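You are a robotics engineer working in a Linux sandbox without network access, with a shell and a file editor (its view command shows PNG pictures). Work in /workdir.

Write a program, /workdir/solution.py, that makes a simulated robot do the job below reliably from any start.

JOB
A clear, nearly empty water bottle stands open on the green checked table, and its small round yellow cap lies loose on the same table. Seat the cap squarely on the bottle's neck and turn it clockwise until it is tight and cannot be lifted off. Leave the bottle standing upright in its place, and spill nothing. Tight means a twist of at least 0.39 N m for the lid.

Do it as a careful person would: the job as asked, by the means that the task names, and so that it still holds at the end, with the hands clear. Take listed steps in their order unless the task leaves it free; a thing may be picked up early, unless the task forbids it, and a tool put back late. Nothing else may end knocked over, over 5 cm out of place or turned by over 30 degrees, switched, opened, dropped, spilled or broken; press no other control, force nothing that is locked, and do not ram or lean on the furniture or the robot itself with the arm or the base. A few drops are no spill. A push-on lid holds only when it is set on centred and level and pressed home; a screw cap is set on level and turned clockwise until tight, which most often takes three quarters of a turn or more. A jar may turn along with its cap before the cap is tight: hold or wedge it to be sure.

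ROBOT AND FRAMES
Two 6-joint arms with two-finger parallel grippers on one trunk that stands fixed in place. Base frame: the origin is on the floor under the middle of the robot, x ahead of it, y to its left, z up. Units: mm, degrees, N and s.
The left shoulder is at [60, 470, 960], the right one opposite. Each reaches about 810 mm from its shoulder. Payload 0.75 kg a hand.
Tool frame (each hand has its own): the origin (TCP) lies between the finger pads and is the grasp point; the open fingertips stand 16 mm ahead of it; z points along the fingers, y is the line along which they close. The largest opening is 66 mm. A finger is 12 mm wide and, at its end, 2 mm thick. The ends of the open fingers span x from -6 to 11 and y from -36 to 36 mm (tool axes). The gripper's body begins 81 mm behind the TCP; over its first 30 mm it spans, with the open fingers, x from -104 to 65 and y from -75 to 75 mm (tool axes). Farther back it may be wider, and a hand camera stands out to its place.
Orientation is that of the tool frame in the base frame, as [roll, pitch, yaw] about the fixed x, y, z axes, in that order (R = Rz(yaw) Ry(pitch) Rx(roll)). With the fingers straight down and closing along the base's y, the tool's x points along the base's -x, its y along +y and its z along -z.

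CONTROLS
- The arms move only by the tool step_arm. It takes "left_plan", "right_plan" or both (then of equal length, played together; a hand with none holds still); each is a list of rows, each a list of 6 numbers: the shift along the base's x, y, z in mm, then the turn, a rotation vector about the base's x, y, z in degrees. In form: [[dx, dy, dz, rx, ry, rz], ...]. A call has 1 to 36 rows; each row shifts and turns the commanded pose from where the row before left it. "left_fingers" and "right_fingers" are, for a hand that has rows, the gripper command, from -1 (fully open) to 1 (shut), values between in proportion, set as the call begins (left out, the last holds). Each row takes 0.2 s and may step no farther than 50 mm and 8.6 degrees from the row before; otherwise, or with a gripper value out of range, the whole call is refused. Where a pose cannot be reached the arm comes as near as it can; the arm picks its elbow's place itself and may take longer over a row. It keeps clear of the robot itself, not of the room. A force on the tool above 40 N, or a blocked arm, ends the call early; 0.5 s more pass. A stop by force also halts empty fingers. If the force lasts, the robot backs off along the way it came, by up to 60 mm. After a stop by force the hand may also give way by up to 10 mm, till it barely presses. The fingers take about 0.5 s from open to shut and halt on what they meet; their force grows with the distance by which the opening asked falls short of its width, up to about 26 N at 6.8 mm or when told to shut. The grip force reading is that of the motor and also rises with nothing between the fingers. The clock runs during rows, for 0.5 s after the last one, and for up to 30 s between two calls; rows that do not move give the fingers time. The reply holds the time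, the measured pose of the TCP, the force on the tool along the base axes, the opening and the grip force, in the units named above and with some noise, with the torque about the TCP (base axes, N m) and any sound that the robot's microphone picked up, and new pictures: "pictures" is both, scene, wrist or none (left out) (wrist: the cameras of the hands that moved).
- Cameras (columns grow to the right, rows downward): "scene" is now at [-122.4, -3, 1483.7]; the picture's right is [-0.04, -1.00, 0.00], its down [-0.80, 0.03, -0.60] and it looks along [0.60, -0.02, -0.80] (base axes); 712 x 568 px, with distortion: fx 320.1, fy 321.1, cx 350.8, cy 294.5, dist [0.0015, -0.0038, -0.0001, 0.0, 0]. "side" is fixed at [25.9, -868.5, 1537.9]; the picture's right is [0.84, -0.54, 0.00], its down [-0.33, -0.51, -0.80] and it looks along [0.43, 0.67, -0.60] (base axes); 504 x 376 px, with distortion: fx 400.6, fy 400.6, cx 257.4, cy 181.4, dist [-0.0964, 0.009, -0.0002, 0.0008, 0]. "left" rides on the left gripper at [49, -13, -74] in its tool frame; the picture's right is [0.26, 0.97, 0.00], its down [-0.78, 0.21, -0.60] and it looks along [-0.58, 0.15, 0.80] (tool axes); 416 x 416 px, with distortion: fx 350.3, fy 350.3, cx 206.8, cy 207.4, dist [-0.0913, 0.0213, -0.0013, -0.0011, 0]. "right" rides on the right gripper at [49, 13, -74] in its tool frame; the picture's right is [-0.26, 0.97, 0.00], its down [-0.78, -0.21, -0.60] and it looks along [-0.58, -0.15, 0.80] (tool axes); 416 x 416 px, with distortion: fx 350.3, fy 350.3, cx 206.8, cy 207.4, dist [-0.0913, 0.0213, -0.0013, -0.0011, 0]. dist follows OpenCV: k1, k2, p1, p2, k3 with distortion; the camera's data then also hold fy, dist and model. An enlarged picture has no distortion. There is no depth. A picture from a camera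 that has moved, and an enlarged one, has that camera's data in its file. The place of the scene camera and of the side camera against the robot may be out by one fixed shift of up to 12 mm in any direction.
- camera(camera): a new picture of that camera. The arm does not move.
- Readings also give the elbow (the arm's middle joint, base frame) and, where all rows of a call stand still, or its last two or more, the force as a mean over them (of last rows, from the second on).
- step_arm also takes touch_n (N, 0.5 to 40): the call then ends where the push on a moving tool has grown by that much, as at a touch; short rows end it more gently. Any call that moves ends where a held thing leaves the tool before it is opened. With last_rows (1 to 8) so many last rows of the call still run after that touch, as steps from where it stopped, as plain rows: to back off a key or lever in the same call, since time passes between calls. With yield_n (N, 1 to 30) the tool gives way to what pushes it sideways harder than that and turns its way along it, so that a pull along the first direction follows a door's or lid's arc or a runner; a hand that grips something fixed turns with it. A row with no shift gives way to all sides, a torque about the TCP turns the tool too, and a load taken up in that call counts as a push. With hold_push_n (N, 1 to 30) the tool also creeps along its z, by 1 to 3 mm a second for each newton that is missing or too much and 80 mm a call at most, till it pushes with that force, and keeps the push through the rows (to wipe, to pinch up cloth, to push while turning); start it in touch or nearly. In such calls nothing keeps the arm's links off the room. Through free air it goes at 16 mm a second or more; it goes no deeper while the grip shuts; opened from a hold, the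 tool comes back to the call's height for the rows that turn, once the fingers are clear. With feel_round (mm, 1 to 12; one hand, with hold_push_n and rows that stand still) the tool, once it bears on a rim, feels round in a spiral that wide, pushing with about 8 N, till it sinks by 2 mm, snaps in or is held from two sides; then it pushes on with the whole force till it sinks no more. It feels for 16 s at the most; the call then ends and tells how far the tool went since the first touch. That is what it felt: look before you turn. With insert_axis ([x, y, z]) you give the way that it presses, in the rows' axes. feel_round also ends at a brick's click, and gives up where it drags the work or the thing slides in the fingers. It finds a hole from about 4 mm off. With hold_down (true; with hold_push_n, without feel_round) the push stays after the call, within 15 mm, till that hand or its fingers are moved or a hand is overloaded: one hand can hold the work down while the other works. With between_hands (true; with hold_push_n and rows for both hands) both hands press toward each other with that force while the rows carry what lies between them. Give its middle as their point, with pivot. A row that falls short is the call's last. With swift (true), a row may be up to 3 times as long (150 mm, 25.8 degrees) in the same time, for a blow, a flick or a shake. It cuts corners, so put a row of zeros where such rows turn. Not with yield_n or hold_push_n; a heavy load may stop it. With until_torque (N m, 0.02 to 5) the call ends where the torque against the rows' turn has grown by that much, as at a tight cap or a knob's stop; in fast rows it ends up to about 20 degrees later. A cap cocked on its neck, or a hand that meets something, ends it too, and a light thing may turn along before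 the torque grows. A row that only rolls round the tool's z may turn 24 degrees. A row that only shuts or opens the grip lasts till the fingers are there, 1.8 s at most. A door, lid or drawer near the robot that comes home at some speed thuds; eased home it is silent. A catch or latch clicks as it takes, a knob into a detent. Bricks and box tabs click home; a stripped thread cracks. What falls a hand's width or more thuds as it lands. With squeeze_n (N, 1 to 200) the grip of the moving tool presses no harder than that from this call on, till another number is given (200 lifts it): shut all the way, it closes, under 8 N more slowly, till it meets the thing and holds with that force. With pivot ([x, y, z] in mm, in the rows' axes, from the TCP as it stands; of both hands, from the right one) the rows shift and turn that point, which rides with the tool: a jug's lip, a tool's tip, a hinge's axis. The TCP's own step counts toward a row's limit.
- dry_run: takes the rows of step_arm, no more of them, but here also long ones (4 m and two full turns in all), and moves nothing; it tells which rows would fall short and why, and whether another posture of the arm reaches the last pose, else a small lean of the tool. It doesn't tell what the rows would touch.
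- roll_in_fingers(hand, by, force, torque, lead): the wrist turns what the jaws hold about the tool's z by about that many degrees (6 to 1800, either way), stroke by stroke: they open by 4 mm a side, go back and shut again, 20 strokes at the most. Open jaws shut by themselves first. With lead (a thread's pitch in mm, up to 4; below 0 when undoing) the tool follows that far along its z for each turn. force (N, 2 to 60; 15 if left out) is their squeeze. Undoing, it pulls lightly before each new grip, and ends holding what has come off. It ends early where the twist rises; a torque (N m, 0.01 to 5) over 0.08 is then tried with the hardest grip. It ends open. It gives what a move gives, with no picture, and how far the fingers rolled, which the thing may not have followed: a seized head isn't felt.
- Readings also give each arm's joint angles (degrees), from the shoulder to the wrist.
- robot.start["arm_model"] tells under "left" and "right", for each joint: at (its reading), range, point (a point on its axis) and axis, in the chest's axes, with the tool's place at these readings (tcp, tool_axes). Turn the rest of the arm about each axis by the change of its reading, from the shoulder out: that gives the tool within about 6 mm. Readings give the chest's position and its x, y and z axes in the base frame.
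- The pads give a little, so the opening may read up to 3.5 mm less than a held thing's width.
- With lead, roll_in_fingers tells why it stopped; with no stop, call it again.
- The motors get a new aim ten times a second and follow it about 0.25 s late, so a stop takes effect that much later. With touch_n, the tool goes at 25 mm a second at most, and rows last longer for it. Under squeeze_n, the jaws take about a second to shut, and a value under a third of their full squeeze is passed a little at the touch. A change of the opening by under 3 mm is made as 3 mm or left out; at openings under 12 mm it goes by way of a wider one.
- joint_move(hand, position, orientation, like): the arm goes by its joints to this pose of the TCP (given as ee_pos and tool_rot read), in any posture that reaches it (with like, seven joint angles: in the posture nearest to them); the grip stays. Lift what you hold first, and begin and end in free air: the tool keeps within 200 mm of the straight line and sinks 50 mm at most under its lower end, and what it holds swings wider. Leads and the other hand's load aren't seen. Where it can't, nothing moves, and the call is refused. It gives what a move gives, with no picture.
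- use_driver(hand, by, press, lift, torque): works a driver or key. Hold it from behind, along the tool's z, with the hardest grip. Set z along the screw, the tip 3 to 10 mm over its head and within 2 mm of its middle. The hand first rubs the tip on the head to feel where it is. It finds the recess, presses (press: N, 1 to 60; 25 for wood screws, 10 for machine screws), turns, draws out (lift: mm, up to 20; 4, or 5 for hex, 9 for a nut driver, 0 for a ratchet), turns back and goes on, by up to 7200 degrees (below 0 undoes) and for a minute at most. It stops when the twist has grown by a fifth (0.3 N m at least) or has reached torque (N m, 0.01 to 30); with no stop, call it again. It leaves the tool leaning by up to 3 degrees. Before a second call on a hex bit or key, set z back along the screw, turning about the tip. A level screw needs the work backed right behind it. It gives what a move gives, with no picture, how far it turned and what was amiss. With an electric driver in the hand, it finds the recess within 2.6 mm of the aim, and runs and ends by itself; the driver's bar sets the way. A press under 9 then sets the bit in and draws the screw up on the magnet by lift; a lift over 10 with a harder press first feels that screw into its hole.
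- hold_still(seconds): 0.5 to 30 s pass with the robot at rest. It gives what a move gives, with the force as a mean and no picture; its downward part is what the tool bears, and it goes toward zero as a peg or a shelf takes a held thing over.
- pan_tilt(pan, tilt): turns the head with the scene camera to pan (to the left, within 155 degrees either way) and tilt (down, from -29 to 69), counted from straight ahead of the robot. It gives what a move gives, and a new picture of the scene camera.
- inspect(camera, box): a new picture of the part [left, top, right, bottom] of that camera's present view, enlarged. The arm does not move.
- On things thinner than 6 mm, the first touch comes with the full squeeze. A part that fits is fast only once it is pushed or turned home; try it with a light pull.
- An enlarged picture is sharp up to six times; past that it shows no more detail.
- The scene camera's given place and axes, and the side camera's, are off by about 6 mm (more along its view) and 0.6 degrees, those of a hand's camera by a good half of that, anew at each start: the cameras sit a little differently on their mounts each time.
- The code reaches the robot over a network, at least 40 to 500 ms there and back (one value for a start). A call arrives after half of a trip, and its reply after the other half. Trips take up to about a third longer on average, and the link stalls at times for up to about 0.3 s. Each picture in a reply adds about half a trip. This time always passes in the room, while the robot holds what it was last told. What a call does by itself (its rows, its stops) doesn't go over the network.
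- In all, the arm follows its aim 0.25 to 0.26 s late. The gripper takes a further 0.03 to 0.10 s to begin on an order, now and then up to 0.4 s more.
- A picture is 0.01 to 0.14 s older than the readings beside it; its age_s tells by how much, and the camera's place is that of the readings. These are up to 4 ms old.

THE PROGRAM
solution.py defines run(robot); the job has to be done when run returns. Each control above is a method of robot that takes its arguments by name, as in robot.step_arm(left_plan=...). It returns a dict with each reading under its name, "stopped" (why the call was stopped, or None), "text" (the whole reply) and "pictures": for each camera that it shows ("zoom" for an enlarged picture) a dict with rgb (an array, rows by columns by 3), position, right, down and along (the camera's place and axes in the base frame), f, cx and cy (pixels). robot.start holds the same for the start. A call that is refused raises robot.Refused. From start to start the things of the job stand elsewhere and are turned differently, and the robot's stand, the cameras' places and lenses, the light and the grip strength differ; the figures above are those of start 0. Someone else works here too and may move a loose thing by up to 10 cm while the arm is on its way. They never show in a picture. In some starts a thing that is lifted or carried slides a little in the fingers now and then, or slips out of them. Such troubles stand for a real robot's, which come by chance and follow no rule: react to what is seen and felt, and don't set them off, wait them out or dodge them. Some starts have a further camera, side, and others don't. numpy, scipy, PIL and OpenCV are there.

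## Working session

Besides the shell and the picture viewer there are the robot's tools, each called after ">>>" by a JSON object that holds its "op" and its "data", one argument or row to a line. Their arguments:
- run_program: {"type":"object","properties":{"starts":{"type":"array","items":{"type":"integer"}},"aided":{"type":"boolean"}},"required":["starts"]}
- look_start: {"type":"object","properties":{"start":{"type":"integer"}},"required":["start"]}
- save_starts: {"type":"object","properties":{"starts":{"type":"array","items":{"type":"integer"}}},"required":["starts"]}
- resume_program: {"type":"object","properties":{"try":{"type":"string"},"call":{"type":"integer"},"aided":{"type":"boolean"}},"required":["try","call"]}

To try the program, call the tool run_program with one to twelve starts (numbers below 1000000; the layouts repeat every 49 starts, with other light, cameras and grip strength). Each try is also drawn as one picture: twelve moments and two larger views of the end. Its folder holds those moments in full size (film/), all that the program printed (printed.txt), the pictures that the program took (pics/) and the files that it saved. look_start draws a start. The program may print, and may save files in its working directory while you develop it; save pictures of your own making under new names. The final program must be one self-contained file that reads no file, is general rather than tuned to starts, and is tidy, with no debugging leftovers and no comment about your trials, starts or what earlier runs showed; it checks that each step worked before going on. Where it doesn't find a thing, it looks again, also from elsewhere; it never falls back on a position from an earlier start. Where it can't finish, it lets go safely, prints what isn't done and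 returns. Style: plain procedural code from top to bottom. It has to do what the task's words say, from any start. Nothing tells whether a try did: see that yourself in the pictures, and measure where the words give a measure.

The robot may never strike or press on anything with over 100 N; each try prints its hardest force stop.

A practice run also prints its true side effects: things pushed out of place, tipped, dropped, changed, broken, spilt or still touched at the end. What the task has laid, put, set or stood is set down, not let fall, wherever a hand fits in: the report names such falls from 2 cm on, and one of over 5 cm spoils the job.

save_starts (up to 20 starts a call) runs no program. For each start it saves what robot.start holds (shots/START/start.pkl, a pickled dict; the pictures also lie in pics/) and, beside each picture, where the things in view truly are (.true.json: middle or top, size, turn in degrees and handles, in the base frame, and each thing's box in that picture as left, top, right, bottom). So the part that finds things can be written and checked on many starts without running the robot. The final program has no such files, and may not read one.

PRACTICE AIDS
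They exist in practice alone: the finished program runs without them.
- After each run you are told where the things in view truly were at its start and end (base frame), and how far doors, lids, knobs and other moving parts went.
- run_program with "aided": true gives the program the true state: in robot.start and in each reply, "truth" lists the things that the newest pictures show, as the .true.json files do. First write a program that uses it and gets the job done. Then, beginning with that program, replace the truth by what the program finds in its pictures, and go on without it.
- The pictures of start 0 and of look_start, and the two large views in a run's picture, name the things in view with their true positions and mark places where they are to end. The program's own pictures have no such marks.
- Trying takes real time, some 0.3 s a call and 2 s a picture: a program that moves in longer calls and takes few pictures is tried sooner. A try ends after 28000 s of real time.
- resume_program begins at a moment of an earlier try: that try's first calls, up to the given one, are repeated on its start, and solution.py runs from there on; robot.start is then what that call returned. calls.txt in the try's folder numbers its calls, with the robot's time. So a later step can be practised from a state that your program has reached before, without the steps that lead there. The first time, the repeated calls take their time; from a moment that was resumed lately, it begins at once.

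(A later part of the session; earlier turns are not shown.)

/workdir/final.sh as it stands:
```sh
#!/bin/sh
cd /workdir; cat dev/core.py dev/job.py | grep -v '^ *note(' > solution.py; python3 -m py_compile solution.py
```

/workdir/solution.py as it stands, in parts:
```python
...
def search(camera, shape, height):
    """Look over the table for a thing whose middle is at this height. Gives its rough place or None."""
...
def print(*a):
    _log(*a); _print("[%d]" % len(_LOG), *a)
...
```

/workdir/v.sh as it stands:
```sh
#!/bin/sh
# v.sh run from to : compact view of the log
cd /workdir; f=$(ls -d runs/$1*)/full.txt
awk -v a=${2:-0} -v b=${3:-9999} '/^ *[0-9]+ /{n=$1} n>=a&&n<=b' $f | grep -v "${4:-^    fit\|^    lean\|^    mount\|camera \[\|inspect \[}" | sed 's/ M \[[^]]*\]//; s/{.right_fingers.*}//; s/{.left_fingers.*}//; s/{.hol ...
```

>>> {"op": "run_program", "data": {
  "starts": [730461,491884,559018,123,472116,127338,686884],
  "aided": true
}}

```text
start 730461: the program ran to its end; ended at 381 s after 329 calls; force stops 0; side effects: none; picture: runs/046_start730461/film.png
truly, at the start (base frame, mm): water bottle middle [399.0, -126.0, 856.0], turned -69.0 degrees; lid middle [450.0, 150.0, 756.0], turned -90.0 degrees; pen button middle [537.0, -67.0, 755.0], slid to -0.0 (shut 0.0, open 5.0)
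truly, at the end (base frame, mm): water bottle middle [400.0, -125.0, 856.0], turned -79.0 degrees; lid middle [400.0, -125.0, 960.0], turned 50.0 degrees; notebook leaf middle [654.0, -322.0, 750.0], its own corners [[561.0, -257.0, 750.0], [561.0, -387.0, 750.0], [746.0, -387.0, 752.0], [746.0, -257.0, 752.0]], 100% lying open
truly, parts that move: pen button slides from 0 (shut) to 5 (open) mm: -0 at the start, -0 to -0 on the way, -0 at the end; printer power button slides from 0 (shut) to 2 (open) mm: -0 at the start, -0 to -0 on the way, -0 at the end; printer test button slides from 0 (shut) to 2 (open) mm: -0 at the start, -0 to -0 on the way, -0 at the end; printer feed button slides from 0 (shut) to 2 (open) mm: -0 at the start, -0 to -0 on the way, -0 at the end; lid release button slides from 0 (shut) to 3 (open) mm: -0 at the start, -0 to -0 on the way, -0 at the end; printer lid turns from 0 (shut) to 112 (open) degrees: 0.3 at the start, 0.3 to 0.3 on the way, 0.3 at the end; dispenser roller turns from 0 (shut) to 360 (open) degrees: 0 at the start, 0 to 0 on the way, 0 at the end; dispenser roller turns from 0 (shut) to 360 (open) degrees: 0 at the start, 0 to 0 on the way, 0 at the end
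[9] FAULT offset ring
[19] Taking the bottle again: the bottle is not where the head saw it
[52] FAULT offset cap
[55] Taking the cap again: the cap is not where the head saw it
[210] The cap is tight, with 0.59 N m.
[260] Gripping the bottle again: the bottle has slid in the fingers
[327] The bottle stands in its place, within 2 mm.

start 491884: the program ran to its end; ended at 653 s after 453 calls; force stops 0; side effects: none; picture: runs/046_start491884/film.png
truly, at the start (base frame, mm): water bottle middle [393.0, -57.0, 856.0], turned 4.0 degrees; lid middle [400.0, 150.0, 756.0], turned -90.0 degrees; full paper roll middle [618.0, 183.0, 778.0], turned 60.0 degrees; ballpoint pen middle [554.0, -48.0, 755.0], turned -73.0 degrees; printer feed button middle [648.0, 63.0, 796.0], slid to -0.0 (shut 0.0, open 2.0)
truly, at the end (base frame, mm): water bottle middle [394.0, -53.0, 856.0], turned 9.0 degrees; lid middle [394.0, -53.0, 960.0], turned 59.0 degrees; notebook leaf middle [604.0, -322.0, 750.0], its own corners [[511.0, -257.0, 750.0], [511.0, -387.0, 750.0], [696.0, -387.0, 752.0], [696.0, -257.0, 752.0]], 100% lying open; packing tape roll middle [594.0, 421.0, 776.0], turned -34.0 degrees; packing tape roll middle [577.0, 552.0, 776.0], turned -38.0 degrees; tape dispenser middle [627.0, 404.0, 783.0], turned -34.0 degrees; tape dispenser middle [609.0, 533.0, 783.0], turned -38.0 degrees
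truly, parts that move: printer feed button slides from 0 (shut) to 2 (open) mm: -0 at the start, -0 to -0 on the way, -0 at the end; printer power button slides from 0 (shut) to 2 (open) mm: -0 at the start, -0 to -0 on the way, -0 at the end; printer test button slides from 0 (shut) to 2 (open) mm: -0 at the start, -0 to -0 on the way, -0 at the end; pen button slides from 0 (shut) to 5 (open) mm: -0 at the start, -0 to -0 on the way, -0 at the end; printer lid turns from 0 (shut) to 112 (open) degrees: 0.3 at the start, 0.3 to 0.3 on the way, 0.3 at the end; lid release button slides from 0 (shut) to 3 (open) mm: -0 at the start, -0 to -0 on the way, -0 at the end; dispenser roller turns from 0 (shut) to 360 (open) degrees: 0 at the start, 0 to 0 on the way, 0 at the end; dispenser roller turns from 0 (shut) to 360 (open) degrees: 0 at the start, 0 to 0 on the way, 0 at the end
[143] FAULT mouth 
[145] Taking the cap again: the cap has left the fingers
[286] The cap is tight, with 0.58 N m.
[319] Gripping the bottle again: the bottle has slid in the fingers
[339] Gripping the bottle again: the bottle has slid in the fingers
[365] Gripping the bottle again: the bottle has slid in the fingers
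[451] The bottle stands in its place, within 5 mm.

start 559018: the program ran to its end; ended at 2452 s after 1516 calls; force stops 0; side effects: none; picture: runs/046_start559018/film.png
truly, at the start (base frame, mm): water bottle middle [534.0, -100.0, 856.0], turned 105.0 degrees; lid middle [500.0, 100.0, 756.0], turned -90.0 degrees
truly, at the end (base frame, mm): water bottle middle [535.0, -95.0, 856.0], turned 106.0 degrees; lid middle [419.0, 372.0, 756.0], turned 120.0 degrees
truly, parts that move: printer power button slides from 0 (shut) to 2 (open) mm: -0 at the start, -0 to -0 on the way, -0 at the end; printer test button slides from 0 (shut) to 2 (open) mm: -0 at the start, -0 to -0 on the way, -0 at the end; printer feed button slides from 0 (shut) to 2 (open) mm: -0 at the start, -0 to -0 on the way, -0 at the end; pen button slides from 0 (shut) to 5 (open) mm: -0 at the start, -0 to -0 on the way, -0 at the end; printer lid turns from 0 (shut) to 112 (open) degrees: 0.3 at the start, 0.3 to 0.3 on the way, 0.3 at the end; lid release button slides from 0 (shut) to 3 (open) mm: -0 at the start, -0 to -0 on the way, -0 at the end; dispenser roller turns from 0 (shut) to 360 (open) degrees: 0 at the start, 0 to 0 on the way, 0 at the end; dispenser roller turns from 0 (shut) to 360 (open) degrees: 0 at the start, 0 to 0 on the way, 0 at the end
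[66] FAULT drop 
[70] Taking the cap again: the cap has left the fingers
[367] Taking the cap again: the cap does not go onto the neck
[621] Taking the cap again: the cap does not go onto the neck
[885] Taking the cap again: the cap does not go onto the neck
[1151] Taking the cap again: the cap does not go onto the neck
[1409] Taking the cap again: the cap does not go onto the neck
[1426] Not done: screwing the cap on tight, as the cap could not be put on.
[1514] The bottle stands in its place, within 5 mm.

start 123: the program ran to its end; ended at 829 s after 797 calls; force stops 0; side effects: none; picture: runs/046_start123/film.png
truly, at the start (base frame, mm): water bottle middle [590.0, -33.0, 856.0], turned -175.0 degrees; lid middle [450.0, 50.0, 756.0], turned -90.0 degrees; pen button middle [537.0, -167.0, 755.0], slid to -0.0 (shut 0.0, open 5.0); ballpoint pen middle [604.0, -148.0, 755.0], turned -73.0 degrees
truly, at the end (base frame, mm): water bottle middle [589.0, -34.0, 856.0], turned -179.0 degrees; lid middle [589.0, -34.0, 960.0], turned 97.0 degrees; pen button middle [537.0, -167.0, 755.0], slid to -0.0 (shut 0.0, open 5.0); notebook leaf middle [654.0, -421.0, 750.0], its own corners [[562.0, -357.0, 750.0], [562.0, -487.0, 750.0], [746.0, -486.0, 752.0], [746.0, -356.0, 752.0]], 100% lying open; ballpoint pen middle [604.0, -148.0, 755.0], turned -73.0 degrees; packing tape roll middle [627.0, 452.0, 776.0], turned -38.0 degrees
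truly, parts that move: pen button slides from 0 (shut) to 5 (open) mm: -0 at the start, -0 to -0 on the way, -0 at the end; printer power button slides from 0 (shut) to 2 (open) mm: -0 at the start, -0 to -0 on the way, -0 at the end; printer test button slides from 0 (shut) to 2 (open) mm: -0 at the start, -0 to -0 on the way, -0 at the end; printer feed button slides from 0 (shut) to 2 (open) mm: -0 at the start, -0 to -0 on the way, -0 at the end; printer lid turns from 0 (shut) to 112 (open) degrees: 0.3 at the start, 0.3 to 0.3 on the way, 0.3 at the end; lid release button slides from 0 (shut) to 3 (open) mm: -0 at the start, -0 to -0 on the way, -0 at the end; dispenser roller turns from 0 (shut) to 360 (open) degrees: 0 at the start, 0 to 0 on the way, 0 at the end; dispenser roller turns from 0 (shut) to 360 (open) degrees: 0 at the start, 0 to 0 on the way, 0 at the end
[145] Gripping the bottle again: the bottle has slid in the fingers
[162] Gripping the bottle again: the bottle has slid in the fingers
[185] Gripping the bottle again: the bottle has slid in the fingers
[285] FAULT highdrop 
[297] Taking the cap again: the cap has left the fingers
[366] Gripping the bottle again: the bottle has slid in the fingers
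[438] Gripping the bottle again: the bottle has slid in the fingers
[476] Gripping the bottle again: the bottle has slid in the fingers
[516] Gripping the bottle again: the bottle has slid in the fingers
[646] The cap is tight, with 0.58 N m.
[675] Gripping the bottle again: the bottle has slid in the fingers
[697] Gripping the bottle again: the bottle has slid in the fingers
[719] Gripping the bottle again: the bottle has slid in the fingers
[795] The bottle stands in its place, within 2 mm.

start 472116: the program ran to its end; ended at 406 s after 322 calls; force stops 0; side effects: none; picture: runs/046_start472116/film.png
truly, at the start (base frame, mm): water bottle middle [396.0, 62.0, 856.0], turned 5.0 degrees; lid middle [450.0, 150.0, 756.0], turned -90.0 degrees; pen button middle [537.0, -67.0, 755.0], slid to -0.0 (shut 0.0, open 5.0); ballpoint pen middle [604.0, -48.0, 755.0], turned -73.0 degrees
truly, at the end (base frame, mm): water bottle middle [398.0, 58.0, 856.0], turned 1.0 degrees; lid middle [398.0, 58.0, 960.0], turned -6.0 degrees; notebook leaf middle [654.0, -321.0, 750.0], its own corners [[562.0, -257.0, 750.0], [562.0, -387.0, 750.0], [746.0, -386.0, 752.0], [746.0, -256.0, 752.0]], 100% lying open
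truly, parts that move: pen button slides from 0 (shut) to 5 (open) mm: -0 at the start, -0 to -0 on the way, -0 at the end; printer power button slides from 0 (shut) to 2 (open) mm: -0 at the start, -0 to -0 on the way, -0 at the end; printer test button slides from 0 (shut) to 2 (open) mm: -0 at the start, -0 to -0 on the way, -0 at the end; printer feed button slides from 0 (shut) to 2 (open) mm: -0 at the start, -0 to -0 on the way, -0 at the end; lid release button slides from 0 (shut) to 3 (open) mm: -0 at the start, -0 to -0 on the way, -0 at the end; printer lid turns from 0 (shut) to 112 (open) degrees: 0.3 at the start, 0.3 to 0.3 on the way, 0.3 at the end; dispenser roller turns from 0 (shut) to 360 (open) degrees: 0 at the start, 0 to 0 on the way, 0 at the end; dispenser roller turns from 0 (shut) to 360 (open) degrees: 0 at the start, 0 to 0 on the way, 0 at the end
[217] FAULT cocked 
[258] The cap is tight, with 0.59 N m.
[320] The bottle stands in its place, within 5 mm.

start 127338: the program ran to its end; ended at 399 s after 359 calls; force stops 0; side effects: none; picture: runs/046_start127338/film.png
truly, at the start (base frame, mm): water bottle middle [359.0, -159.0, 856.0], turned -39.0 degrees; lid middle [400.0, 100.0, 756.0], turned -90.0 degrees; ballpoint pen middle [554.0, -98.0, 755.0], turned -73.0 degrees; full paper roll middle [618.0, 133.0, 778.0], turned 60.0 degrees
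truly, at the end (base frame, mm): water bottle middle [363.0, -158.0, 856.0], turned -45.0 degrees; lid middle [363.0, -158.0, 960.0], turned 15.0 degrees; notebook leaf middle [604.0, -372.0, 750.0], its own corners [[511.0, -307.0, 750.0], [511.0, -437.0, 750.0], [696.0, -437.0, 752.0], [696.0, -307.0, 752.0]], 100% lying open; packing tape roll middle [577.0, 502.0, 776.0], turned -38.0 degrees; packing tape roll middle [594.0, 371.0, 776.0], turned -34.0 degrees; tape dispenser middle [609.0, 483.0, 783.0], turned -38.0 degrees; tape dispenser middle [627.0, 354.0, 783.0], turned -34.0 degrees; pen button middle [487.0, -117.0, 755.0], slid to -0.0 (shut 0.0, open 5.0)
truly, parts that move: dispenser roller turns from 0 (shut) to 360 (open) degrees: 0 at the start, 0 to 0 on the way, 0 at the end; pen button slides from 0 (shut) to 5 (open) mm: -0 at the start, -0 to -0 on the way, -0 at the end; printer lid turns from 0 (shut) to 112 (open) degrees: 0.3 at the start, 0.3 to 0.3 on the way, 0.3 at the end; lid release button slides from 0 (shut) to 3 (open) mm: -0 at the start, -0 to -0 on the way, -0 at the end; printer power button slides from 0 (shut) to 2 (open) mm: -0 at the start, -0 to -0 on the way, -0 at the end; printer test button slides from 0 (shut) to 2 (open) mm: -0 at the start, -0 to -0 on the way, -0 at the end; printer feed button slides from 0 (shut) to 2 (open) mm: -0 at the start, -0 to -0 on the way, -0 at the end; dispenser roller turns from 0 (shut) to 360 (open) degrees: 0 at the start, 0 to 0 on the way, 0 at the end
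[175] FAULT cocked 
[211] The cap is tight, with 0.56 N m.
[246] Gripping the bottle again: the bottle has slid in the fingers
[314] Gripping the bottle again: the bottle has slid in the fingers
[357] The bottle stands in its place, within 5 mm.

start 686884: the program ran to its end; ended at 493 s after 438 calls; force stops 0; side effects: none; picture: runs/046_start686884/film.png
truly, at the start (base frame, mm): water bottle middle [504.0, -99.0, 856.0], turned 92.0 degrees; lid middle [500.0, 50.0, 756.0], turned -90.0 degrees
truly, at the end (base frame, mm): water bottle middle [508.0, -92.0, 856.0], turned 90.0 degrees; lid middle [508.0, -92.0, 960.0], turned 21.0 degrees; pen button middle [587.0, -167.0, 755.0], slid to -0.0 (shut 0.0, open 5.0)
truly, parts that move: pen button slides from 0 (shut) to 5 (open) mm: -0 at the start, -0 to -0 on the way, -0 at the end; printer power button slides from 0 (shut) to 2 (open) mm: -0 at the start, -0 to -0 on the way, -0 at the end; printer test button slides from 0 (shut) to 2 (open) mm: -0 at the start, -0 to -0 on the way, -0 at the end; printer feed button slides from 0 (shut) to 2 (open) mm: -0 at the start, -0 to -0 on the way, -0 at the end; lid release button slides from 0 (shut) to 3 (open) mm: -0 at the start, -0 to -0 on the way, -0 at the end; printer lid turns from 0 (shut) to 112 (open) degrees: 0.3 at the start, 0.3 to 0.3 on the way, 0.3 at the end; dispenser roller turns from 0 (shut) to 360 (open) degrees: 0 at the start, 0 to 0 on the way, 0 at the end; dispenser roller turns from 0 (shut) to 360 (open) degrees: 0 at the start, 0 to 0 on the way, 0 at the end
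[9] FAULT offset ring
[19] Taking the bottle again: the bottle is not where the head saw it
[54] FAULT offset cap
[64] Gripping the bottle again: the bottle has slid in the fingers
[323] The cap is tight, with 0.59 N m.
[356] Gripping the bottle again: the bottle has slid in the fingers
[436] The bottle stands in its place, within 8 mm.
```

```bash
cd /workdir && ./v.sh 046_start559018 63 100 | cut -c1-150 | head -24; ls runs/046_start559018/pics | grep png | sort -n | awk -F_ '$1>=70 && $1<=100' | tr '\n' ' '; python3 - <<'E'
import glob
from PIL import Image, ImageDraw
ps = [p for p in sorted(glob.glob("/workdir/runs/046_start559018/pics/*zoom*.png"), key=lambda s: int(s.split("/")[-1].split("_")[0])) if 52 <= int(p.split("/")[-1].split("_")[0]) <= 92][:12]
out = Image.new("RGB", (1200, 600))
for i, p in enumerate(ps):
    im = Image.open(p).convert("RGB").resize((200, 200)); ImageDraw.Draw(im).text((4, 4), p.split("/")[-1], fill=(255, 0, 0))
    out.paste(im, (200 * (i % 6), 200 * (i // 6)))
out.crop((0, 0, 1200, 400)).save("/workdir/my/drop046.png")
E
```

```text
 63 81.2 L [502.2,96.2,765.9] q7 2.1 F [16.6,-14.1,6.2] op 65.9/0.1 | bottle [533,-100,857] y105 t0 | lid [500,100,756] y-90 t0
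 64 83.3 L [502.5,96.2,766.0] q7 1.8 F [-2.7,1.9,4.3] op 40.0/0.0 | bottle [533,-100,857] y105 t0 | lid [500,100,756] y-90 t0
 65 85.3 L [502.6,96.1,766.0] q7 1.8 F [-4.0,3.7,3.9] op 29.9/33.4 | bottle [533,-100,857] y105 t0 | lid [501,101,757] y-90 t1
 66 88.1 L [499.2,96.2,860.4] q7 0.3 F [0.4,-0.1,-8.3] op 29.9/33.4 | bottle [533,-100,857] y105 t0 | lid [497,100,851] y-92 t2
FAULT drop 
 67 90.2 L [499.7,95.2,862.3] q7 0.0 F [-0.6,1.0,-6.0] op 45.0/0.0 ['heard: thud'] | bottle [533,-100,857] y105 t0 | lid [495,98,756] y12 t180
 68 92.2 L [499.6,95.0,863.1] q7 0.0 F [20.9,-17.4,-2.8] op 0.0/24.2 | bottle [533,-100,857] y105 t0 | lid [495,98,756] y12 t180
 69 95.6 L [388.1,296.4,1076.3] q7 29.7 F [13.1,-8.3,4.4] op 0.0/24.6 | bottle [533,-100,857] y105 t0 | lid [495,98,756] y12 t180
 70 97.1 L [378.5,301.4,1061.9] q7 29.7 F [13.9,-8.2,5.6] op 0.0/24.9 | bottle [533,-100,857] y105 t0 | lid [495,98,756] y12 t180
Taking the cap again: the cap has left the fingers
 71 99.3 L [378.5,301.5,1061.9] q7 29.7 F [6.6,-3.6,-1.6] op 65.9/0.1 | bottle [533,-100,857] y105 t0 | lid [495,98,756] y12 t180
 72 101.5 L [330.4,419.0,1104.9] q7 11.0 F [12.5,-2.6,4.8] op 65.9/0.1 | bottle [533,-100,857] y105 t0 | lid [495,98,756] y12 t180
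 73 pan_tilt [0,48]
 77 108.9 L [495.4,103.2,866.8] q7 0.4 F [-21.5,19.6,-1.8] op 65.9/0.0 | bottle [533,-100,857] y105 t0 | lid [495,98,756] y12 t180
 81 112.8 L [497.0,94.2,825.8] q7 1.6 F [-14.0,13.3,1.8] op 65.9/0.0 | bottle [533,-100,857] y105 t0 | lid [495,98,756] y12 t180
 in hand [ 1. 0.7 70.1]
 84 116.1 L [498.0,95.2,790.9] q7 1.5 F [2.2,-2.5,5.2] op 65.9/0.0 | bottle [533,-100,857] y105 t0 | lid [495,98,756] y12 t180
 in hand [ 1.4 -1.3 34.7]
 87 119.2 L [495.3,95.8,766.1] q7 1.2 F [8.8,-8.2,7.0] op 65.9/0.0 | bottle [533,-100,857] y105 t0 | lid [495,98,756] y12 t180
 88 120.6 L [495.7,95.7,766.3] q7 1.4 F [-22.3,18.1,5.1] op 65.9/0.1 | bottle [533,-100,857] y105 t0 | lid [495,98,756] y12 t180
 89 122.0 L [498.2,94.3,767.1] q7 1.4 F [-21.6,18.4,3.5] op 65.9/0.1 | bottle [533,-100,857] y105 t0 | lid [495,98,756] y12 t180
 in hand [ 2.3 -0.9 10.5]
 92 125.4 L [499.7,93.2,769.3] q7 1.3 F [-6.7,6.6,1.7] op 65.9/0.0 | bottle [533,-100,857] y105 t0 | lid [495,98,756] y12 t180
 93 127.4 L [499.7,93.1,769.2] q7 1.3 F [-4.2,5.5,2.3] op 40.0/0.0 | bottle [533,-100,857] y105 t0 | lid [495,98,756] y12 t180
073_left.png 074_zoom.png 089_scene.png 090_scene.png 091_zoom.png 092_zoom.png 095_left.png 096_zoom.png 097_zoom.png 099_left.png 100_zoom.png 
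```

View /workdir/my/drop046.png

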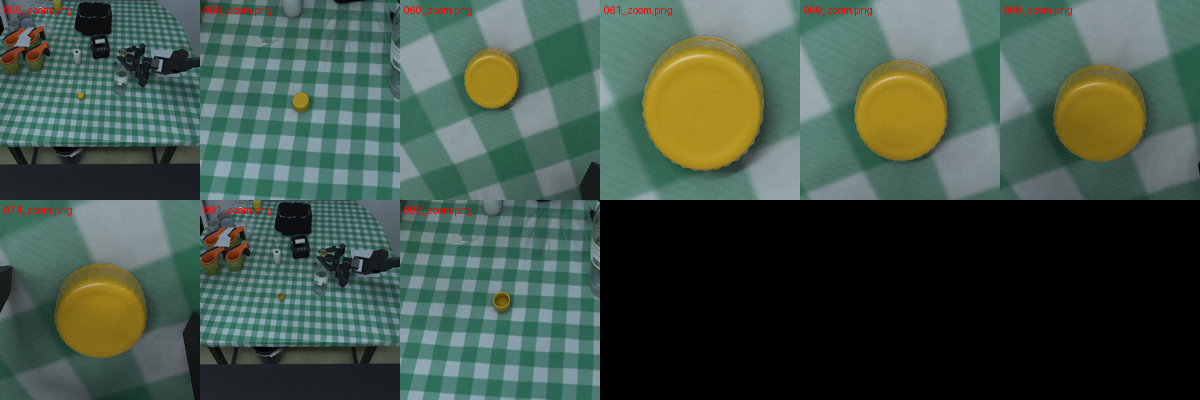

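```bash
cd /workdir && ./final.sh && cmp solution.py dev/final_v3.py && echo "same as the 12/12 file" && for s in 72729 134439 905907 929861 513543 555911 572060 964128 807278 940939 742277 120206; do ls -d runs/*_start$s shots/$s 2>/dev/null; done
```

```text
same as the 12/12 file
```

>>> {"op": "run_program", "data": {
  "starts": [72729,134439,905907,929861,513543,555911,572060,964128,807278,940939,742277,120206]
}}

```text
start 72729: the program ran to its end; ended at 503 s after 295 calls; force stops 0; side effects: none; picture: runs/047_start72729/film.png
truly, at the start (base frame, mm): water bottle middle [447.0, -93.0, 856.0], turned -14.0 degrees; lid middle [450.0, 150.0, 756.0], turned -90.0 degrees; ballpoint pen middle [604.0, -48.0, 755.0], turned -73.0 degrees
truly, at the end (base frame, mm): water bottle middle [452.0, -87.0, 856.0], turned -12.0 degrees; lid middle [452.0, -87.0, 960.0], turned 51.0 degrees; notebook leaf middle [654.0, -321.0, 750.0], its own corners [[562.0, -257.0, 750.0], [562.0, -387.0, 750.0], [746.0, -386.0, 752.0], [746.0, -256.0, 752.0]], 100% lying open
truly, parts that move: pen button slides from 0 (shut) to 5 (open) mm: -0 at the start, -0 to -0 on the way, -0 at the end; printer power button slides from 0 (shut) to 2 (open) mm: -0 at the start, -0 to -0 on the way, -0 at the end; printer test button slides from 0 (shut) to 2 (open) mm: -0 at the start, -0 to -0 on the way, -0 at the end; printer feed button slides from 0 (shut) to 2 (open) mm: -0 at the start, -0 to -0 on the way, -0 at the end; printer lid turns from 0 (shut) to 112 (open) degrees: 0.3 at the start, 0.3 to 0.3 on the way, 0.3 at the end; lid release button slides from 0 (shut) to 3 (open) mm: -0 at the start, -0 to -0 on the way, -0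 at the end; dispenser roller turns from 0 (shut) to 360 (open) degrees: 0 at the start, 0 to 0 on the way, 0 at the end
The cap is tight, with 0.62 N m.
The bottle stands in its place, within 8 mm.

start 134439: the program ran to its end; ended at 441 s after 340 calls; force stops 0; side effects: none; picture: runs/047_start134439/film.png
truly, at the start (base frame, mm): water bottle middle [508.0, -183.0, 856.0], turned -114.0 degrees; lid middle [450.0, 100.0, 756.0], turned -90.0 degrees
truly, at the end (base frame, mm): water bottle middle [512.0, -184.0, 856.0], turned -120.0 degrees; lid middle [512.0, -184.0, 960.0], turned 38.0 degrees; notebook leaf middle [654.0, -371.0, 750.0], its own corners [[562.0, -307.0, 750.0], [562.0, -437.0, 750.0], [746.0, -436.0, 752.0], [746.0, -306.0, 752.0]], 100% lying open; pen button middle [537.0, -117.0, 755.0], slid to -0.0 (shut 0.0, open 5.0)
truly, parts that move: pen button slides from 0 (shut) to 5 (open) mm: -0 at the start, -0 to -0 on the way, -0 at the end; printer power button slides from 0 (shut) to 2 (open) mm: -0 at the start, -0 to -0 on the way, -0 at the end; printer lid turns from 0 (shut) to 112 (open) degrees: 0.3 at the start, 0.3 to 0.3 on the way, 0.3 at the end; lid release button slides from 0 (shut) to 3 (open) mm: -0 at the start, -0 to -0 on the way, -0 at the end; printer test button slides from 0 (shut) to 2 (open) mm: -0 at the start, -0 to -0 on the way, -0 at the end; printer feed button slides from 0 (shut) to 2 (open) mm: -0 at the start, -0 to -0 on the way, -0 at the end; dispenser roller turns from 0 (shut) to 360 (open) degrees: 0 at the start, 0 to 0 on the way, 0 at the end; dispenser roller turns from 0 (shut) to 360 (open) degrees: 0 at the start, 0 to 0 on the way, 0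 at the end
The cap is tight, with 0.55 N m.
Gripping the bottle again: the bottle has slid in the fingers
The bottle stands in its place, within 5 mm.

start 905907: the program ran to its end; ended at 356 s after 306 calls; force stops 0; side effects: none; picture: runs/047_start905907/film.png
truly, at the start (base frame, mm): water bottle middle [455.0, -99.0, 856.0], turned -135.0 degrees; lid middle [500.0, 100.0, 756.0], turned -90.0 degrees
truly, at the end (base frame, mm): water bottle middle [461.0, -98.0, 856.0], turned -136.0 degrees; lid middle [461.0, -98.0, 960.0], turned 47.0 degrees
truly, parts that move: pen button slides from 0 (shut) to 5 (open) mm: -0 at the start, -0 to -0 on the way, -0 at the end; printer power button slides from 0 (shut) to 2 (open) mm: -0 at the start, -0 to -0 on the way, -0 at the end; printer test button slides from 0 (shut) to 2 (open) mm: -0 at the start, -0 to -0 on the way, -0 at the end; printer feed button slides from 0 (shut) to 2 (open) mm: -0 at the start, -0 to -0 on the way, -0 at the end; printer lid turns from 0 (shut) to 112 (open) degrees: 0.3 at the start, 0.3 to 0.3 on the way, 0.3 at the end; lid release button slides from 0 (shut) to 3 (open) mm: -0 at the start, -0 to -0 on the way, -0 at the end; dispenser roller turns from 0 (shut) to 360 (open) degrees: 0 at the start, 0 to 0 on the way, 0 at the end; dispenser roller turns from 0 (shut) to 360 (open) degrees: 0 at the start, 0 to 0 on the way, 0 at the end
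The cap is tight, with 0.58 N m.
Gripping the bottle again: the bottle has slid in the fingers
The bottle stands in its place, within 7 mm.

start 929861: the program ran to its end; ended at 403 s after 320 calls; force stops 0; side effects: none; picture: runs/047_start929861/film.png
truly, at the start (base frame, mm): water bottle middle [456.0, -174.0, 856.0], turned 132.0 degrees; lid middle [450.0, 50.0, 756.0], turned -90.0 degrees
truly, at the end (base frame, mm): water bottle middle [459.0, -170.0, 856.0], turned 131.0 degrees; lid middle [459.0, -170.0, 960.0], turned 49.0 degrees; notebook leaf middle [654.0, -422.0, 750.0], its own corners [[561.0, -357.0, 750.0], [561.0, -487.0, 750.0], [746.0, -487.0, 752.0], [746.0, -357.0, 752.0]], 100% lying open; pen button middle [537.0, -167.0, 755.0], slid to -0.0 (shut 0.0, open 5.0); packing tape roll middle [627.0, 452.0, 776.0], turned -38.0 degrees
truly, parts that move: printer power button slides from 0 (shut) to 2 (open) mm: -0 at the start, -0 to -0 on the way, -0 at the end; pen button slides from 0 (shut) to 5 (open) mm: -0 at the start, -0 to -0 on the way, -0 at the end; printer test button slides from 0 (shut) to 2 (open) mm: -0 at the start, -0 to -0 on the way, -0 at the end; printer feed button slides from 0 (shut) to 2 (open) mm: -0 at the start, -0 to -0 on the way, -0 at the end; printer lid turns from 0 (shut) to 112 (open) degrees: 0.3 at the start, 0.3 to 0.3 on the way, 0.3 at the end; lid release button slides from 0 (shut) to 3 (open) mm: -0 at the start, -0 to -0 on the way, -0 at the end; dispenser roller turns from 0 (shut) to 360 (open) degrees: 0 at the start, 0 to 0 on the way, 0 at the end; dispenser roller turns from 0 (shut) to 360 (open) degrees: 0 at the start, 0 to 0 on the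 way, 0 at the end
The cap is tight, with 0.57 N m.
The bottle stands in its place, within 6 mm.

start 513543: the program ran to its end; ended at 549 s after 352 calls; force stops 0; side effects: none; picture: runs/047_start513543/film.png
truly, at the start (base frame, mm): water bottle middle [405.0, -96.0, 856.0], turned -6.0 degrees; lid middle [450.0, 100.0, 756.0], turned -90.0 degrees
truly, at the end (base frame, mm): water bottle middle [404.0, -98.0, 856.0], turned -9.0 degrees; lid middle [404.0, -98.0, 960.0], turned 62.0 degrees; notebook leaf middle [654.0, -372.0, 750.0], its own corners [[561.0, -307.0, 750.0], [561.0, -437.0, 750.0], [746.0, -437.0, 752.0], [746.0, -307.0, 752.0]], 100% lying open
truly, parts that move: pen button slides from 0 (shut) to 5 (open) mm: -0 at the start, -0 to -0 on the way, -0 at the end; printer power button slides from 0 (shut) to 2 (open) mm: -0 at the start, -0 to -0 on the way, -0 at the end; printer test button slides from 0 (shut) to 2 (open) mm: -0 at the start, -0 to -0 on the way, -0 at the end; printer feed button slides from 0 (shut) to 2 (open) mm: -0 at the start, -0 to -0 on the way, -0 at the end; printer lid turns from 0 (shut) to 112 (open) degrees: 0.3 at the start, 0.3 to 0.3 on the way, 0.3 at the end; lid release button slides from 0 (shut) to 3 (open) mm: -0 at the start, -0 to -0 on the way, -0 at the end; dispenser roller turns from 0 (shut) to 360 (open) degrees: 0 at the start, 0 to 0 on the way, 0 at the end; dispenser roller turns from 0 (shut) to 360 (open) degrees: 0 at the start, 0 to 0 on the way, 0 at the end
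The cap is tight, with 0.60 N m.
The bottle stands in its place, within 3 mm.

start 555911: the program ran to its end; ended at 377 s after 301 calls; force stops 0; side effects: none; picture: runs/047_start555911/film.png
truly, at the start (base frame, mm): water bottle middle [395.0, -116.0, 856.0], turned -16.0 degrees; lid middle [450.0, 100.0, 756.0], turned -90.0 degrees; pen button middle [537.0, -117.0, 755.0], slid to -0.0 (shut 0.0, open 5.0)
truly, at the end (base frame, mm): water bottle middle [397.0, -114.0, 856.0], turned -20.0 degrees; lid middle [397.0, -114.0, 960.0], turned 58.0 degrees; notebook leaf middle [654.0, -372.0, 750.0], its own corners [[561.0, -307.0, 750.0], [561.0, -437.0, 750.0], [746.0, -437.0, 752.0], [746.0, -307.0, 752.0]], 100% lying open
truly, parts that move: pen button slides from 0 (shut) to 5 (open) mm: -0 at the start, -0 to -0 on the way, -0 at the end; printer power button slides from 0 (shut) to 2 (open) mm: -0 at the start, -0 to -0 on the way, -0 at the end; printer test button slides from 0 (shut) to 2 (open) mm: -0 at the start, -0 to -0 on the way, -0 at the end; printer feed button slides from 0 (shut) to 2 (open) mm: -0 at the start, -0 to -0 on the way, -0 at the end; lid release button slides from 0 (shut) to 3 (open) mm: -0 at the start, -0 to -0 on the way, -0 at the end; printer lid turns from 0 (shut) to 112 (open) degrees: 0.3 at the start, 0.3 to 0.3 on the way, 0.3 at the end; dispenser roller turns from 0 (shut) to 360 (open) degrees: 0 at the start, 0 to 0 on the way, 0 at the end; dispenser roller turns from 0 (shut) to 360 (open) degrees: 0 at the start, 0 to 0 on the way, 0 at the end
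The cap is tight, with 0.58 N m.
The bottle stands in its place, within 3 mm.

start 572060: the program ran to its end; ended at 645 s after 558 calls; force stops 0; side effects: none; picture: runs/047_start572060/film.png
truly, at the start (base frame, mm): water bottle middle [338.0, -91.0, 856.0], turned 15.0 degrees; lid middle [400.0, 50.0, 756.0], turned -90.0 degrees; pen button middle [487.0, -167.0, 755.0], slid to -0.0 (shut 0.0, open 5.0); ballpoint pen middle [554.0, -148.0, 755.0], turned -73.0 degrees; printer power button middle [655.0, -74.0, 796.0], slid to -0.0 (shut 0.0, open 2.0)
truly, at the end (base frame, mm): water bottle middle [340.0, -90.0, 856.0], turned 17.0 degrees; lid middle [340.0, -90.0, 960.0], turned 79.0 degrees; notebook leaf middle [604.0, -422.0, 750.0], its own corners [[511.0, -357.0, 750.0], [511.0, -487.0, 750.0], [696.0, -487.0, 752.0], [696.0, -357.0, 752.0]], 100% lying open; packing tape roll middle [577.0, 452.0, 776.0], turned -38.0 degrees; pen button middle [487.0, -167.0, 755.0], slid to -0.0 (shut 0.0, open 5.0); tape dispenser middle [609.0, 433.0, 783.0], turned -38.0 degrees; packing tape roll middle [594.0, 321.0, 776.0], turned -34.0 degrees; ballpoint pen middle [554.0, -148.0, 755.0], turned -73.0 degrees
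truly, parts that move: pen button slides from 0 (shut) to 5 (open) mm: -0 at the start, -0 to -0 on the way, -0 at the end; printer power button slides from 0 (shut) to 2 (open) mm: -0 at the start, -0 to -0 on the way, -0 at the end; printer test button slides from 0 (shut) to 2 (open) mm: -0 at the start, -0 to -0 on the way, -0 at the end; printer feed button slides from 0 (shut) to 2 (open) mm: -0 at the start, -0 to -0 on the way, -0 at the end; lid release button slides from 0 (shut) to 3 (open) mm: -0 at the start, -0 to -0 on the way, -0 at the end; printer lid turns from 0 (shut) to 112 (open) degrees: 0.3 at the start, 0.3 to 0.3 on the way, 0.3 at the end; dispenser roller turns from 0 (shut) to 360 (open) degrees: 0 at the start, 0 to 0 on the way, 0 at the end; dispenser roller turns from 0 (shut) to 360 (open) degrees: 0 at the start, 0 to 0 on the way, 0 at the end
Gripping the bottle again: the bottle has slid in the fingers
Gripping the bottle again: the bottle has slid in the fingers
The cap is tight, with 0.60 N m.
Gripping the bottle again: the bottle has slid in the fingers
Gripping the bottle again: the bottle has slid in the fingers
Gripping the bottle again: the bottle has slid in the fingers
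Gripping the bottle again: the bottle has slid in the fingers
Gripping the bottle again: the bottle has slid in the fingers
Gripping the bottle again: the bottle has slid in the fingers
The bottle stands in its place, within 3 mm.

start 964128: the program ran to its end; ended at 451 s after 370 calls; force stops 0; side effects: none; picture: runs/047_start964128/film.png
truly, at the start (base frame, mm): water bottle middle [429.0, 10.0, 856.0], turned -116.0 degrees; lid middle [450.0, 100.0, 756.0], turned -90.0 degrees; pen button middle [537.0, -117.0, 755.0], slid to -0.0 (shut 0.0, open 5.0); full paper roll middle [668.0, 133.0, 778.0], turned 60.0 degrees; ballpoint pen middle [604.0, -98.0, 755.0], turned -73.0 degrees; packing tape roll middle [644.0, 371.0, 776.0], turned -34.0 degrees
truly, at the end (base frame, mm): water bottle middle [433.0, 7.0, 856.0], turned -120.0 degrees; lid middle [433.0, 7.0, 960.0], turned 50.0 degrees; notebook leaf middle [654.0, -372.0, 750.0], its own corners [[561.0, -307.0, 750.0], [561.0, -437.0, 750.0], [746.0, -437.0, 752.0], [746.0, -307.0, 752.0]], 100% lying open; pen button middle [537.0, -117.0, 755.0], slid to -0.0 (shut 0.0, open 5.0)
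truly, parts that move: pen button slides from 0 (shut) to 5 (open) mm: -0 at the start, -0 to -0 on the way, -0 at the end; printer power button slides from 0 (shut) to 2 (open) mm: -0 at the start, -0 to -0 on the way, -0 at the end; printer test button slides from 0 (shut) to 2 (open) mm: -0 at the start, -0 to -0 on the way, -0 at the end; printer feed button slides from 0 (shut) to 2 (open) mm: -0 at the start, -0 to -0 on the way, -0 at the end; lid release button slides from 0 (shut) to 3 (open) mm: -0 at the start, -0 to -0 on the way, -0 at the end; printer lid turns from 0 (shut) to 112 (open) degrees: 0.3 at the start, 0.3 to 0.3 on the way, 0.3 at the end; dispenser roller turns from 0 (shut) to 360 (open) degrees: 0 at the start, 0 to 0 on the way, 0 at the end; dispenser roller turns from 0 (shut) to 360 (open) degrees: 0 at the start, 0 to 0 on the way, 0 at the end
The cap is tight, with 0.56 N m.
The bottle stands in its place, within 6 mm.

start 807278: the program ran to its end; ended at 392 s after 360 calls; force stops 0; side effects: none; picture: runs/047_start807278/film.png
truly, at the start (base frame, mm): water bottle middle [519.0, 52.0, 856.0], turned 63.0 degrees; pen button middle [587.0, -67.0, 755.0], slid to -0.0 (shut 0.0, open 5.0); lid middle [500.0, 150.0, 756.0], turned -90.0 degrees
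truly, at the end (base frame, mm): water bottle middle [521.0, 64.0, 856.0], turned 59.0 degrees; lid middle [521.0, 64.0, 960.0], turned 47.0 degrees
truly, parts that move: pen button slides from 0 (shut) to 5 (open) mm: -0 at the start, -0 to -0 on the way, -0 at the end; printer power button slides from 0 (shut) to 2 (open) mm: -0 at the start, -0 to -0 on the way, -0 at the end; printer test button slides from 0 (shut) to 2 (open) mm: -0 at the start, -0 to -0 on the way, -0 at the end; printer feed button slides from 0 (shut) to 2 (open) mm: -0 at the start, -0 to -0 on the way, -0 at the end; lid release button slides from 0 (shut) to 3 (open) mm: -0 at the start, -0 to -0 on the way, -0 at the end; printer lid turns from 0 (shut) to 112 (open) degrees: 0.3 at the start, 0.3 to 0.3 on the way, 0.3 at the end; dispenser roller turns from 0 (shut) to 360 (open) degrees: 0 at the start, 0 to 0 on the way, 0 at the end; dispenser roller turns from 0 (shut) to 360 (open) degrees: 0 at the start, 0 to 0 on the way, 0 at the end
Gripping the bottle again: the bottle has slid in the fingers
The cap is tight, with 0.61 N m.
The bottle stands in its place, within 12 mm.

start 940939: the program ran to its end; ended at 512 s after 320 calls; force stops 0; side effects: none; picture: runs/047_start940939/film.png
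truly, at the start (base frame, mm): water bottle middle [406.0, -107.0, 856.0], turned 62.0 degrees; lid middle [450.0, 150.0, 756.0], turned -90.0 degrees; pen button middle [537.0, -67.0, 755.0], slid to -0.0 (shut 0.0, open 5.0)
truly, at the end (base frame, mm): water bottle middle [407.0, -107.0, 856.0], turned 69.0 degrees; lid middle [407.0, -107.0, 960.0], turned 55.0 degrees; notebook leaf middle [654.0, -322.0, 750.0], its own corners [[561.0, -257.0, 750.0], [561.0, -387.0, 750.0], [746.0, -387.0, 752.0], [746.0, -257.0, 752.0]], 100% lying open
truly, parts that move: pen button slides from 0 (shut) to 5 (open) mm: -0 at the start, -0 to -0 on the way, -0 at the end; printer power button slides from 0 (shut) to 2 (open) mm: -0 at the start, -0 to -0 on the way, -0 at the end; printer test button slides from 0 (shut) to 2 (open) mm: -0 at the start, -0 to -0 on the way, -0 at the end; printer feed button slides from 0 (shut) to 2 (open) mm: -0 at the start, -0 to -0 on the way, -0 at the end; printer lid turns from 0 (shut) to 112 (open) degrees: 0.3 at the start, 0.3 to 0.3 on the way, 0.3 at the end; lid release button slides from 0 (shut) to 3 (open) mm: -0 at the start, -0 to -0 on the way, -0 at the end; dispenser roller turns from 0 (shut) to 360 (open) degrees: 0 at the start, 0 to 0 on the way, 0 at the end; dispenser roller turns from 0 (shut) to 360 (open) degrees: 0 at the start, 0 to 0 on the way, 0 at the end
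Gripping the bottle again: the bottle has slid in the fingers
The cap is tight, with 0.57 N m.
The bottle stands in its place, within 2 mm.

start 742277: the program ran to its end; ended at 614 s after 374 calls; force stops 0; side effects: none; picture: runs/047_start742277/film.png
truly, at the start (base frame, mm): water bottle middle [590.0, -33.0, 856.0], turned -175.0 degrees; lid middle [450.0, 50.0, 756.0], turned -90.0 degrees; pen button middle [537.0, -167.0, 755.0], slid to -0.0 (shut 0.0, open 5.0)
truly, at the end (base frame, mm): water bottle middle [592.0, -35.0, 856.0], turned -180.0 degrees; notebook leaf middle [654.0, -421.0, 750.0], its own corners [[562.0, -357.0, 750.0], [562.0, -487.0, 750.0], [746.0, -486.0, 752.0], [746.0, -356.0, 752.0]], 100% lying open; pen button middle [537.0, -167.0, 755.0], slid to -0.0 (shut 0.0, open 5.0); lid middle [592.0, -35.0, 960.0], turned 55.0 degrees; ballpoint pen middle [604.0, -148.0, 755.0], turned -73.0 degrees; packing tape roll middle [627.0, 452.0, 776.0], turned -38.0 degrees
truly, parts that move: pen button slides from 0 (shut) to 5 (open) mm: -0 at the start, -0 to -0 on the way, -0 at the end; printer power button slides from 0 (shut) to 2 (open) mm: -0 at the start, -0 to -0 on the way, -0 at the end; printer test button slides from 0 (shut) to 2 (open) mm: -0 at the start, -0 to -0 on the way, -0 at the end; printer feed button slides from 0 (shut) to 2 (open) mm: -0 at the start, -0 to -0 on the way, -0 at the end; printer lid turns from 0 (shut) to 112 (open) degrees: 0.3 at the start, 0.3 to 0.3 on the way, 0.3 at the end; lid release button slides from 0 (shut) to 3 (open) mm: -0 at the start, -0 to -0 on the way, -0 at the end; dispenser roller turns from 0 (shut) to 360 (open) degrees: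 0 at the start, 0 to 0 on the way, 0 at the end; dispenser roller turns from 0 (shut) to 360 (open) degrees: 0 at the start, 0 to 0 on the way, 0 at the end
The cap is tight, with 0.56 N m.
The bottle stands in its place, within 3 mm.

start 120206: the program ran to its end; ended at 413 s after 329 calls; force stops 0; side effects: none; picture: runs/047_start120206/film.png
truly, at the start (base frame, mm): water bottle middle [417.0, -95.0, 856.0], turned 122.0 degrees; lid middle [450.0, 100.0, 756.0], turned -90.0 degrees; pen button middle [537.0, -117.0, 755.0], slid to -0.0 (shut 0.0, open 5.0)
truly, at the end (base frame, mm): water bottle middle [417.0, -94.0, 856.0], turned 125.0 degrees; lid middle [417.0, -94.0, 960.0], turned 61.0 degrees; notebook leaf middle [654.0, -372.0, 750.0], its own corners [[561.0, -307.0, 750.0], [561.0, -437.0, 750.0], [746.0, -437.0, 752.0], [746.0, -307.0, 752.0]], 100% lying open
truly, parts that move: pen button slides from 0 (shut) to 5 (open) mm: -0 at the start, -0 to -0 on the way, -0 at the end; printer power button slides from 0 (shut) to 2 (open) mm: -0 at the start, -0 to -0 on the way, -0 at the end; printer test button slides from 0 (shut) to 2 (open) mm: -0 at the start, -0 to -0 on the way, -0 at the end; printer feed button slides from 0 (shut) to 2 (open) mm: -0 at the start, -0 to -0 on the way, -0 at the end; printer lid turns from 0 (shut) to 112 (open) degrees: 0.3 at the start, 0.3 to 0.3 on the way, 0.3 at the end; lid release button slides from 0 (shut) to 3 (open) mm: -0 at the start, -0 to -0 on the way, -0 at the end; dispenser roller turns from 0 (shut) to 360 (open) degrees: 0 at the start, 0 to 0 on the way, 0 at the end; dispenser roller turns from 0 (shut) to 360 (open) degrees: 0 at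 the start, 0 to 0 on the way, 0 at the end
The cap is tight, with 0.58 N m.
The bottle stands in its place, within 1 mm.
```

```bash
cd /workdir && cmp solution.py runs/047_start72729/solution.py && cmp solution.py runs/045_start561333/solution.py && echo "solution.py is the tried file"; python3 - <<'E'
import glob, re
from PIL import Image, ImageDraw
runs = sorted(glob.glob("/workdir/runs/045*") + glob.glob("/workdir/runs/047*"))
txt = [open(d + "/printed.txt").read() for d in runs]
tw = [float(re.search(r"with ([\d.]+) N m", t).group(1)) for t in txt]
sl = [t.count("has slid") for t in txt]
print(len(runs), "twist", min(tw), max(tw), "tries with slips", sum(s > 0 for s in sl), "slips", sum(sl), "max", max(sl))
print("other lines:", {l for t in txt for l in t.splitlines() if not re.search("has slid|is tight|in its place, within", l)})
out = Image.new("RGB", (1200, 720))
for i, d in enumerate(runs[12:]):
    p = sorted(glob.glob(d + "/pics/*zoom*.png"), key=lambda s: int(s.split("/")[-1].split("_")[0]))[-1]
    im = Image.open(p).convert("RGB").resize((300, 240)); ImageDraw.Draw(im).text((4, 4), d.split("start")[-1], fill=(255, 0, 0))
    out.paste(im, (300 * (i % 4), 240 * (i // 4)))
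out.save("/workdir/my/ends047.png")
E
grep -n -i "trial\|start 0\|earlier\|debug\|todo\|note(" solution.py; tail -22 solution.py
```

```text
solution.py is the tried file
24 twist 0.55 0.62 tries with slips 11 slips 32 max 8
other lines: set()
            raise CannotFinish("the bottle is not to be seen standing on the table")
        state["ring"][:2] = seen[:2] + state["skew"]
        miss = np.linalg.norm(state["ring"][:2] - state["home"])
        if miss < 20.0:
            print("The bottle stands in its place, within %.0f mm." % np.ceil(miss))
            return
    raise CannotFinish("the bottle stands %.0f mm from its place" % miss)


def run(robot):
    state.update(robot=robot, reply=robot.start, gain={}, cap="loose", home=None, aim={hand: 0.0 for hand in SHOULDER},
                 lean={hand: np.eye(3) for hand in SHOULDER}, mount={hand: np.zeros(3) for hand in SHOULDER},
                 lead={hand: (np.zeros(6), 0.0) for hand in SHOULDER}, brightest={hand: 0.0 for hand in SHOULDER})
    # Whatever goes wrong in one part, the later ones still put things down and take the hands away.
    for part, purpose in ((cap_the_bottle, "screwing the cap on tight"),
                          (free_left_hand, "taking the left hand away"),
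                          (put_bottle_back, "standing the bottle back in its place"),
                          (free_right_hand, "taking the right hand away")):
        try:
            part()
        except Exception as trouble:
            print("Not done: %s, as %s." % (purpose, trouble))
```

View /workdir/my/ends047.png

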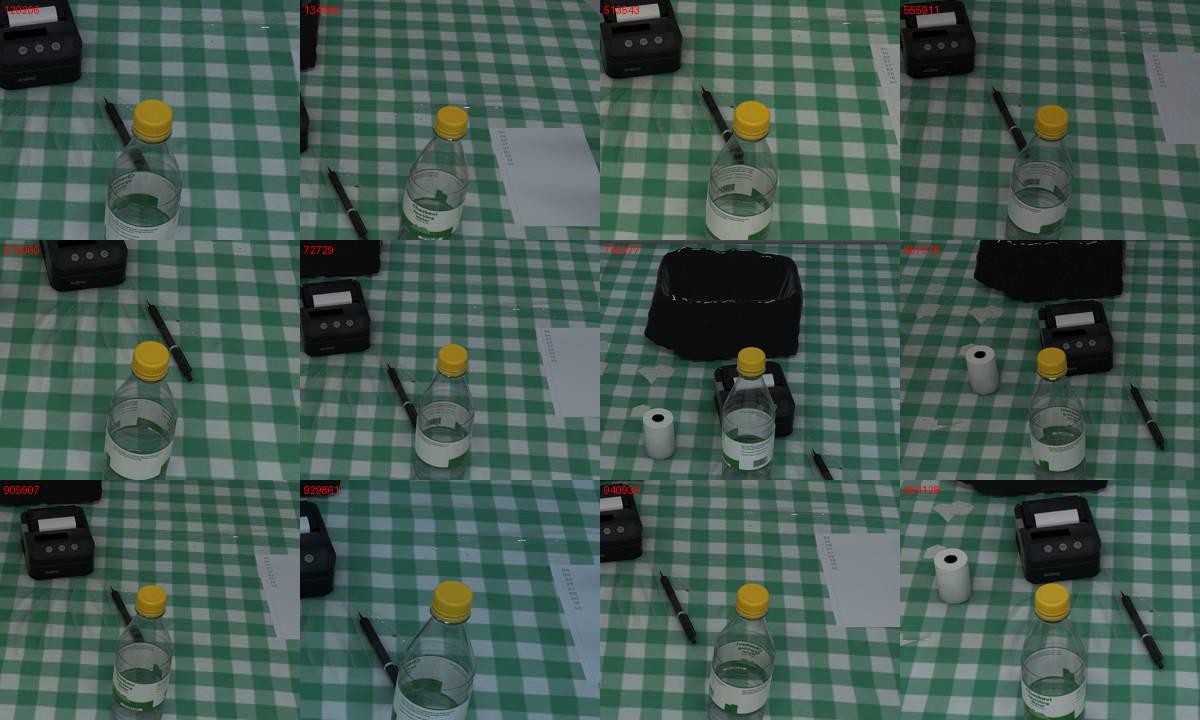

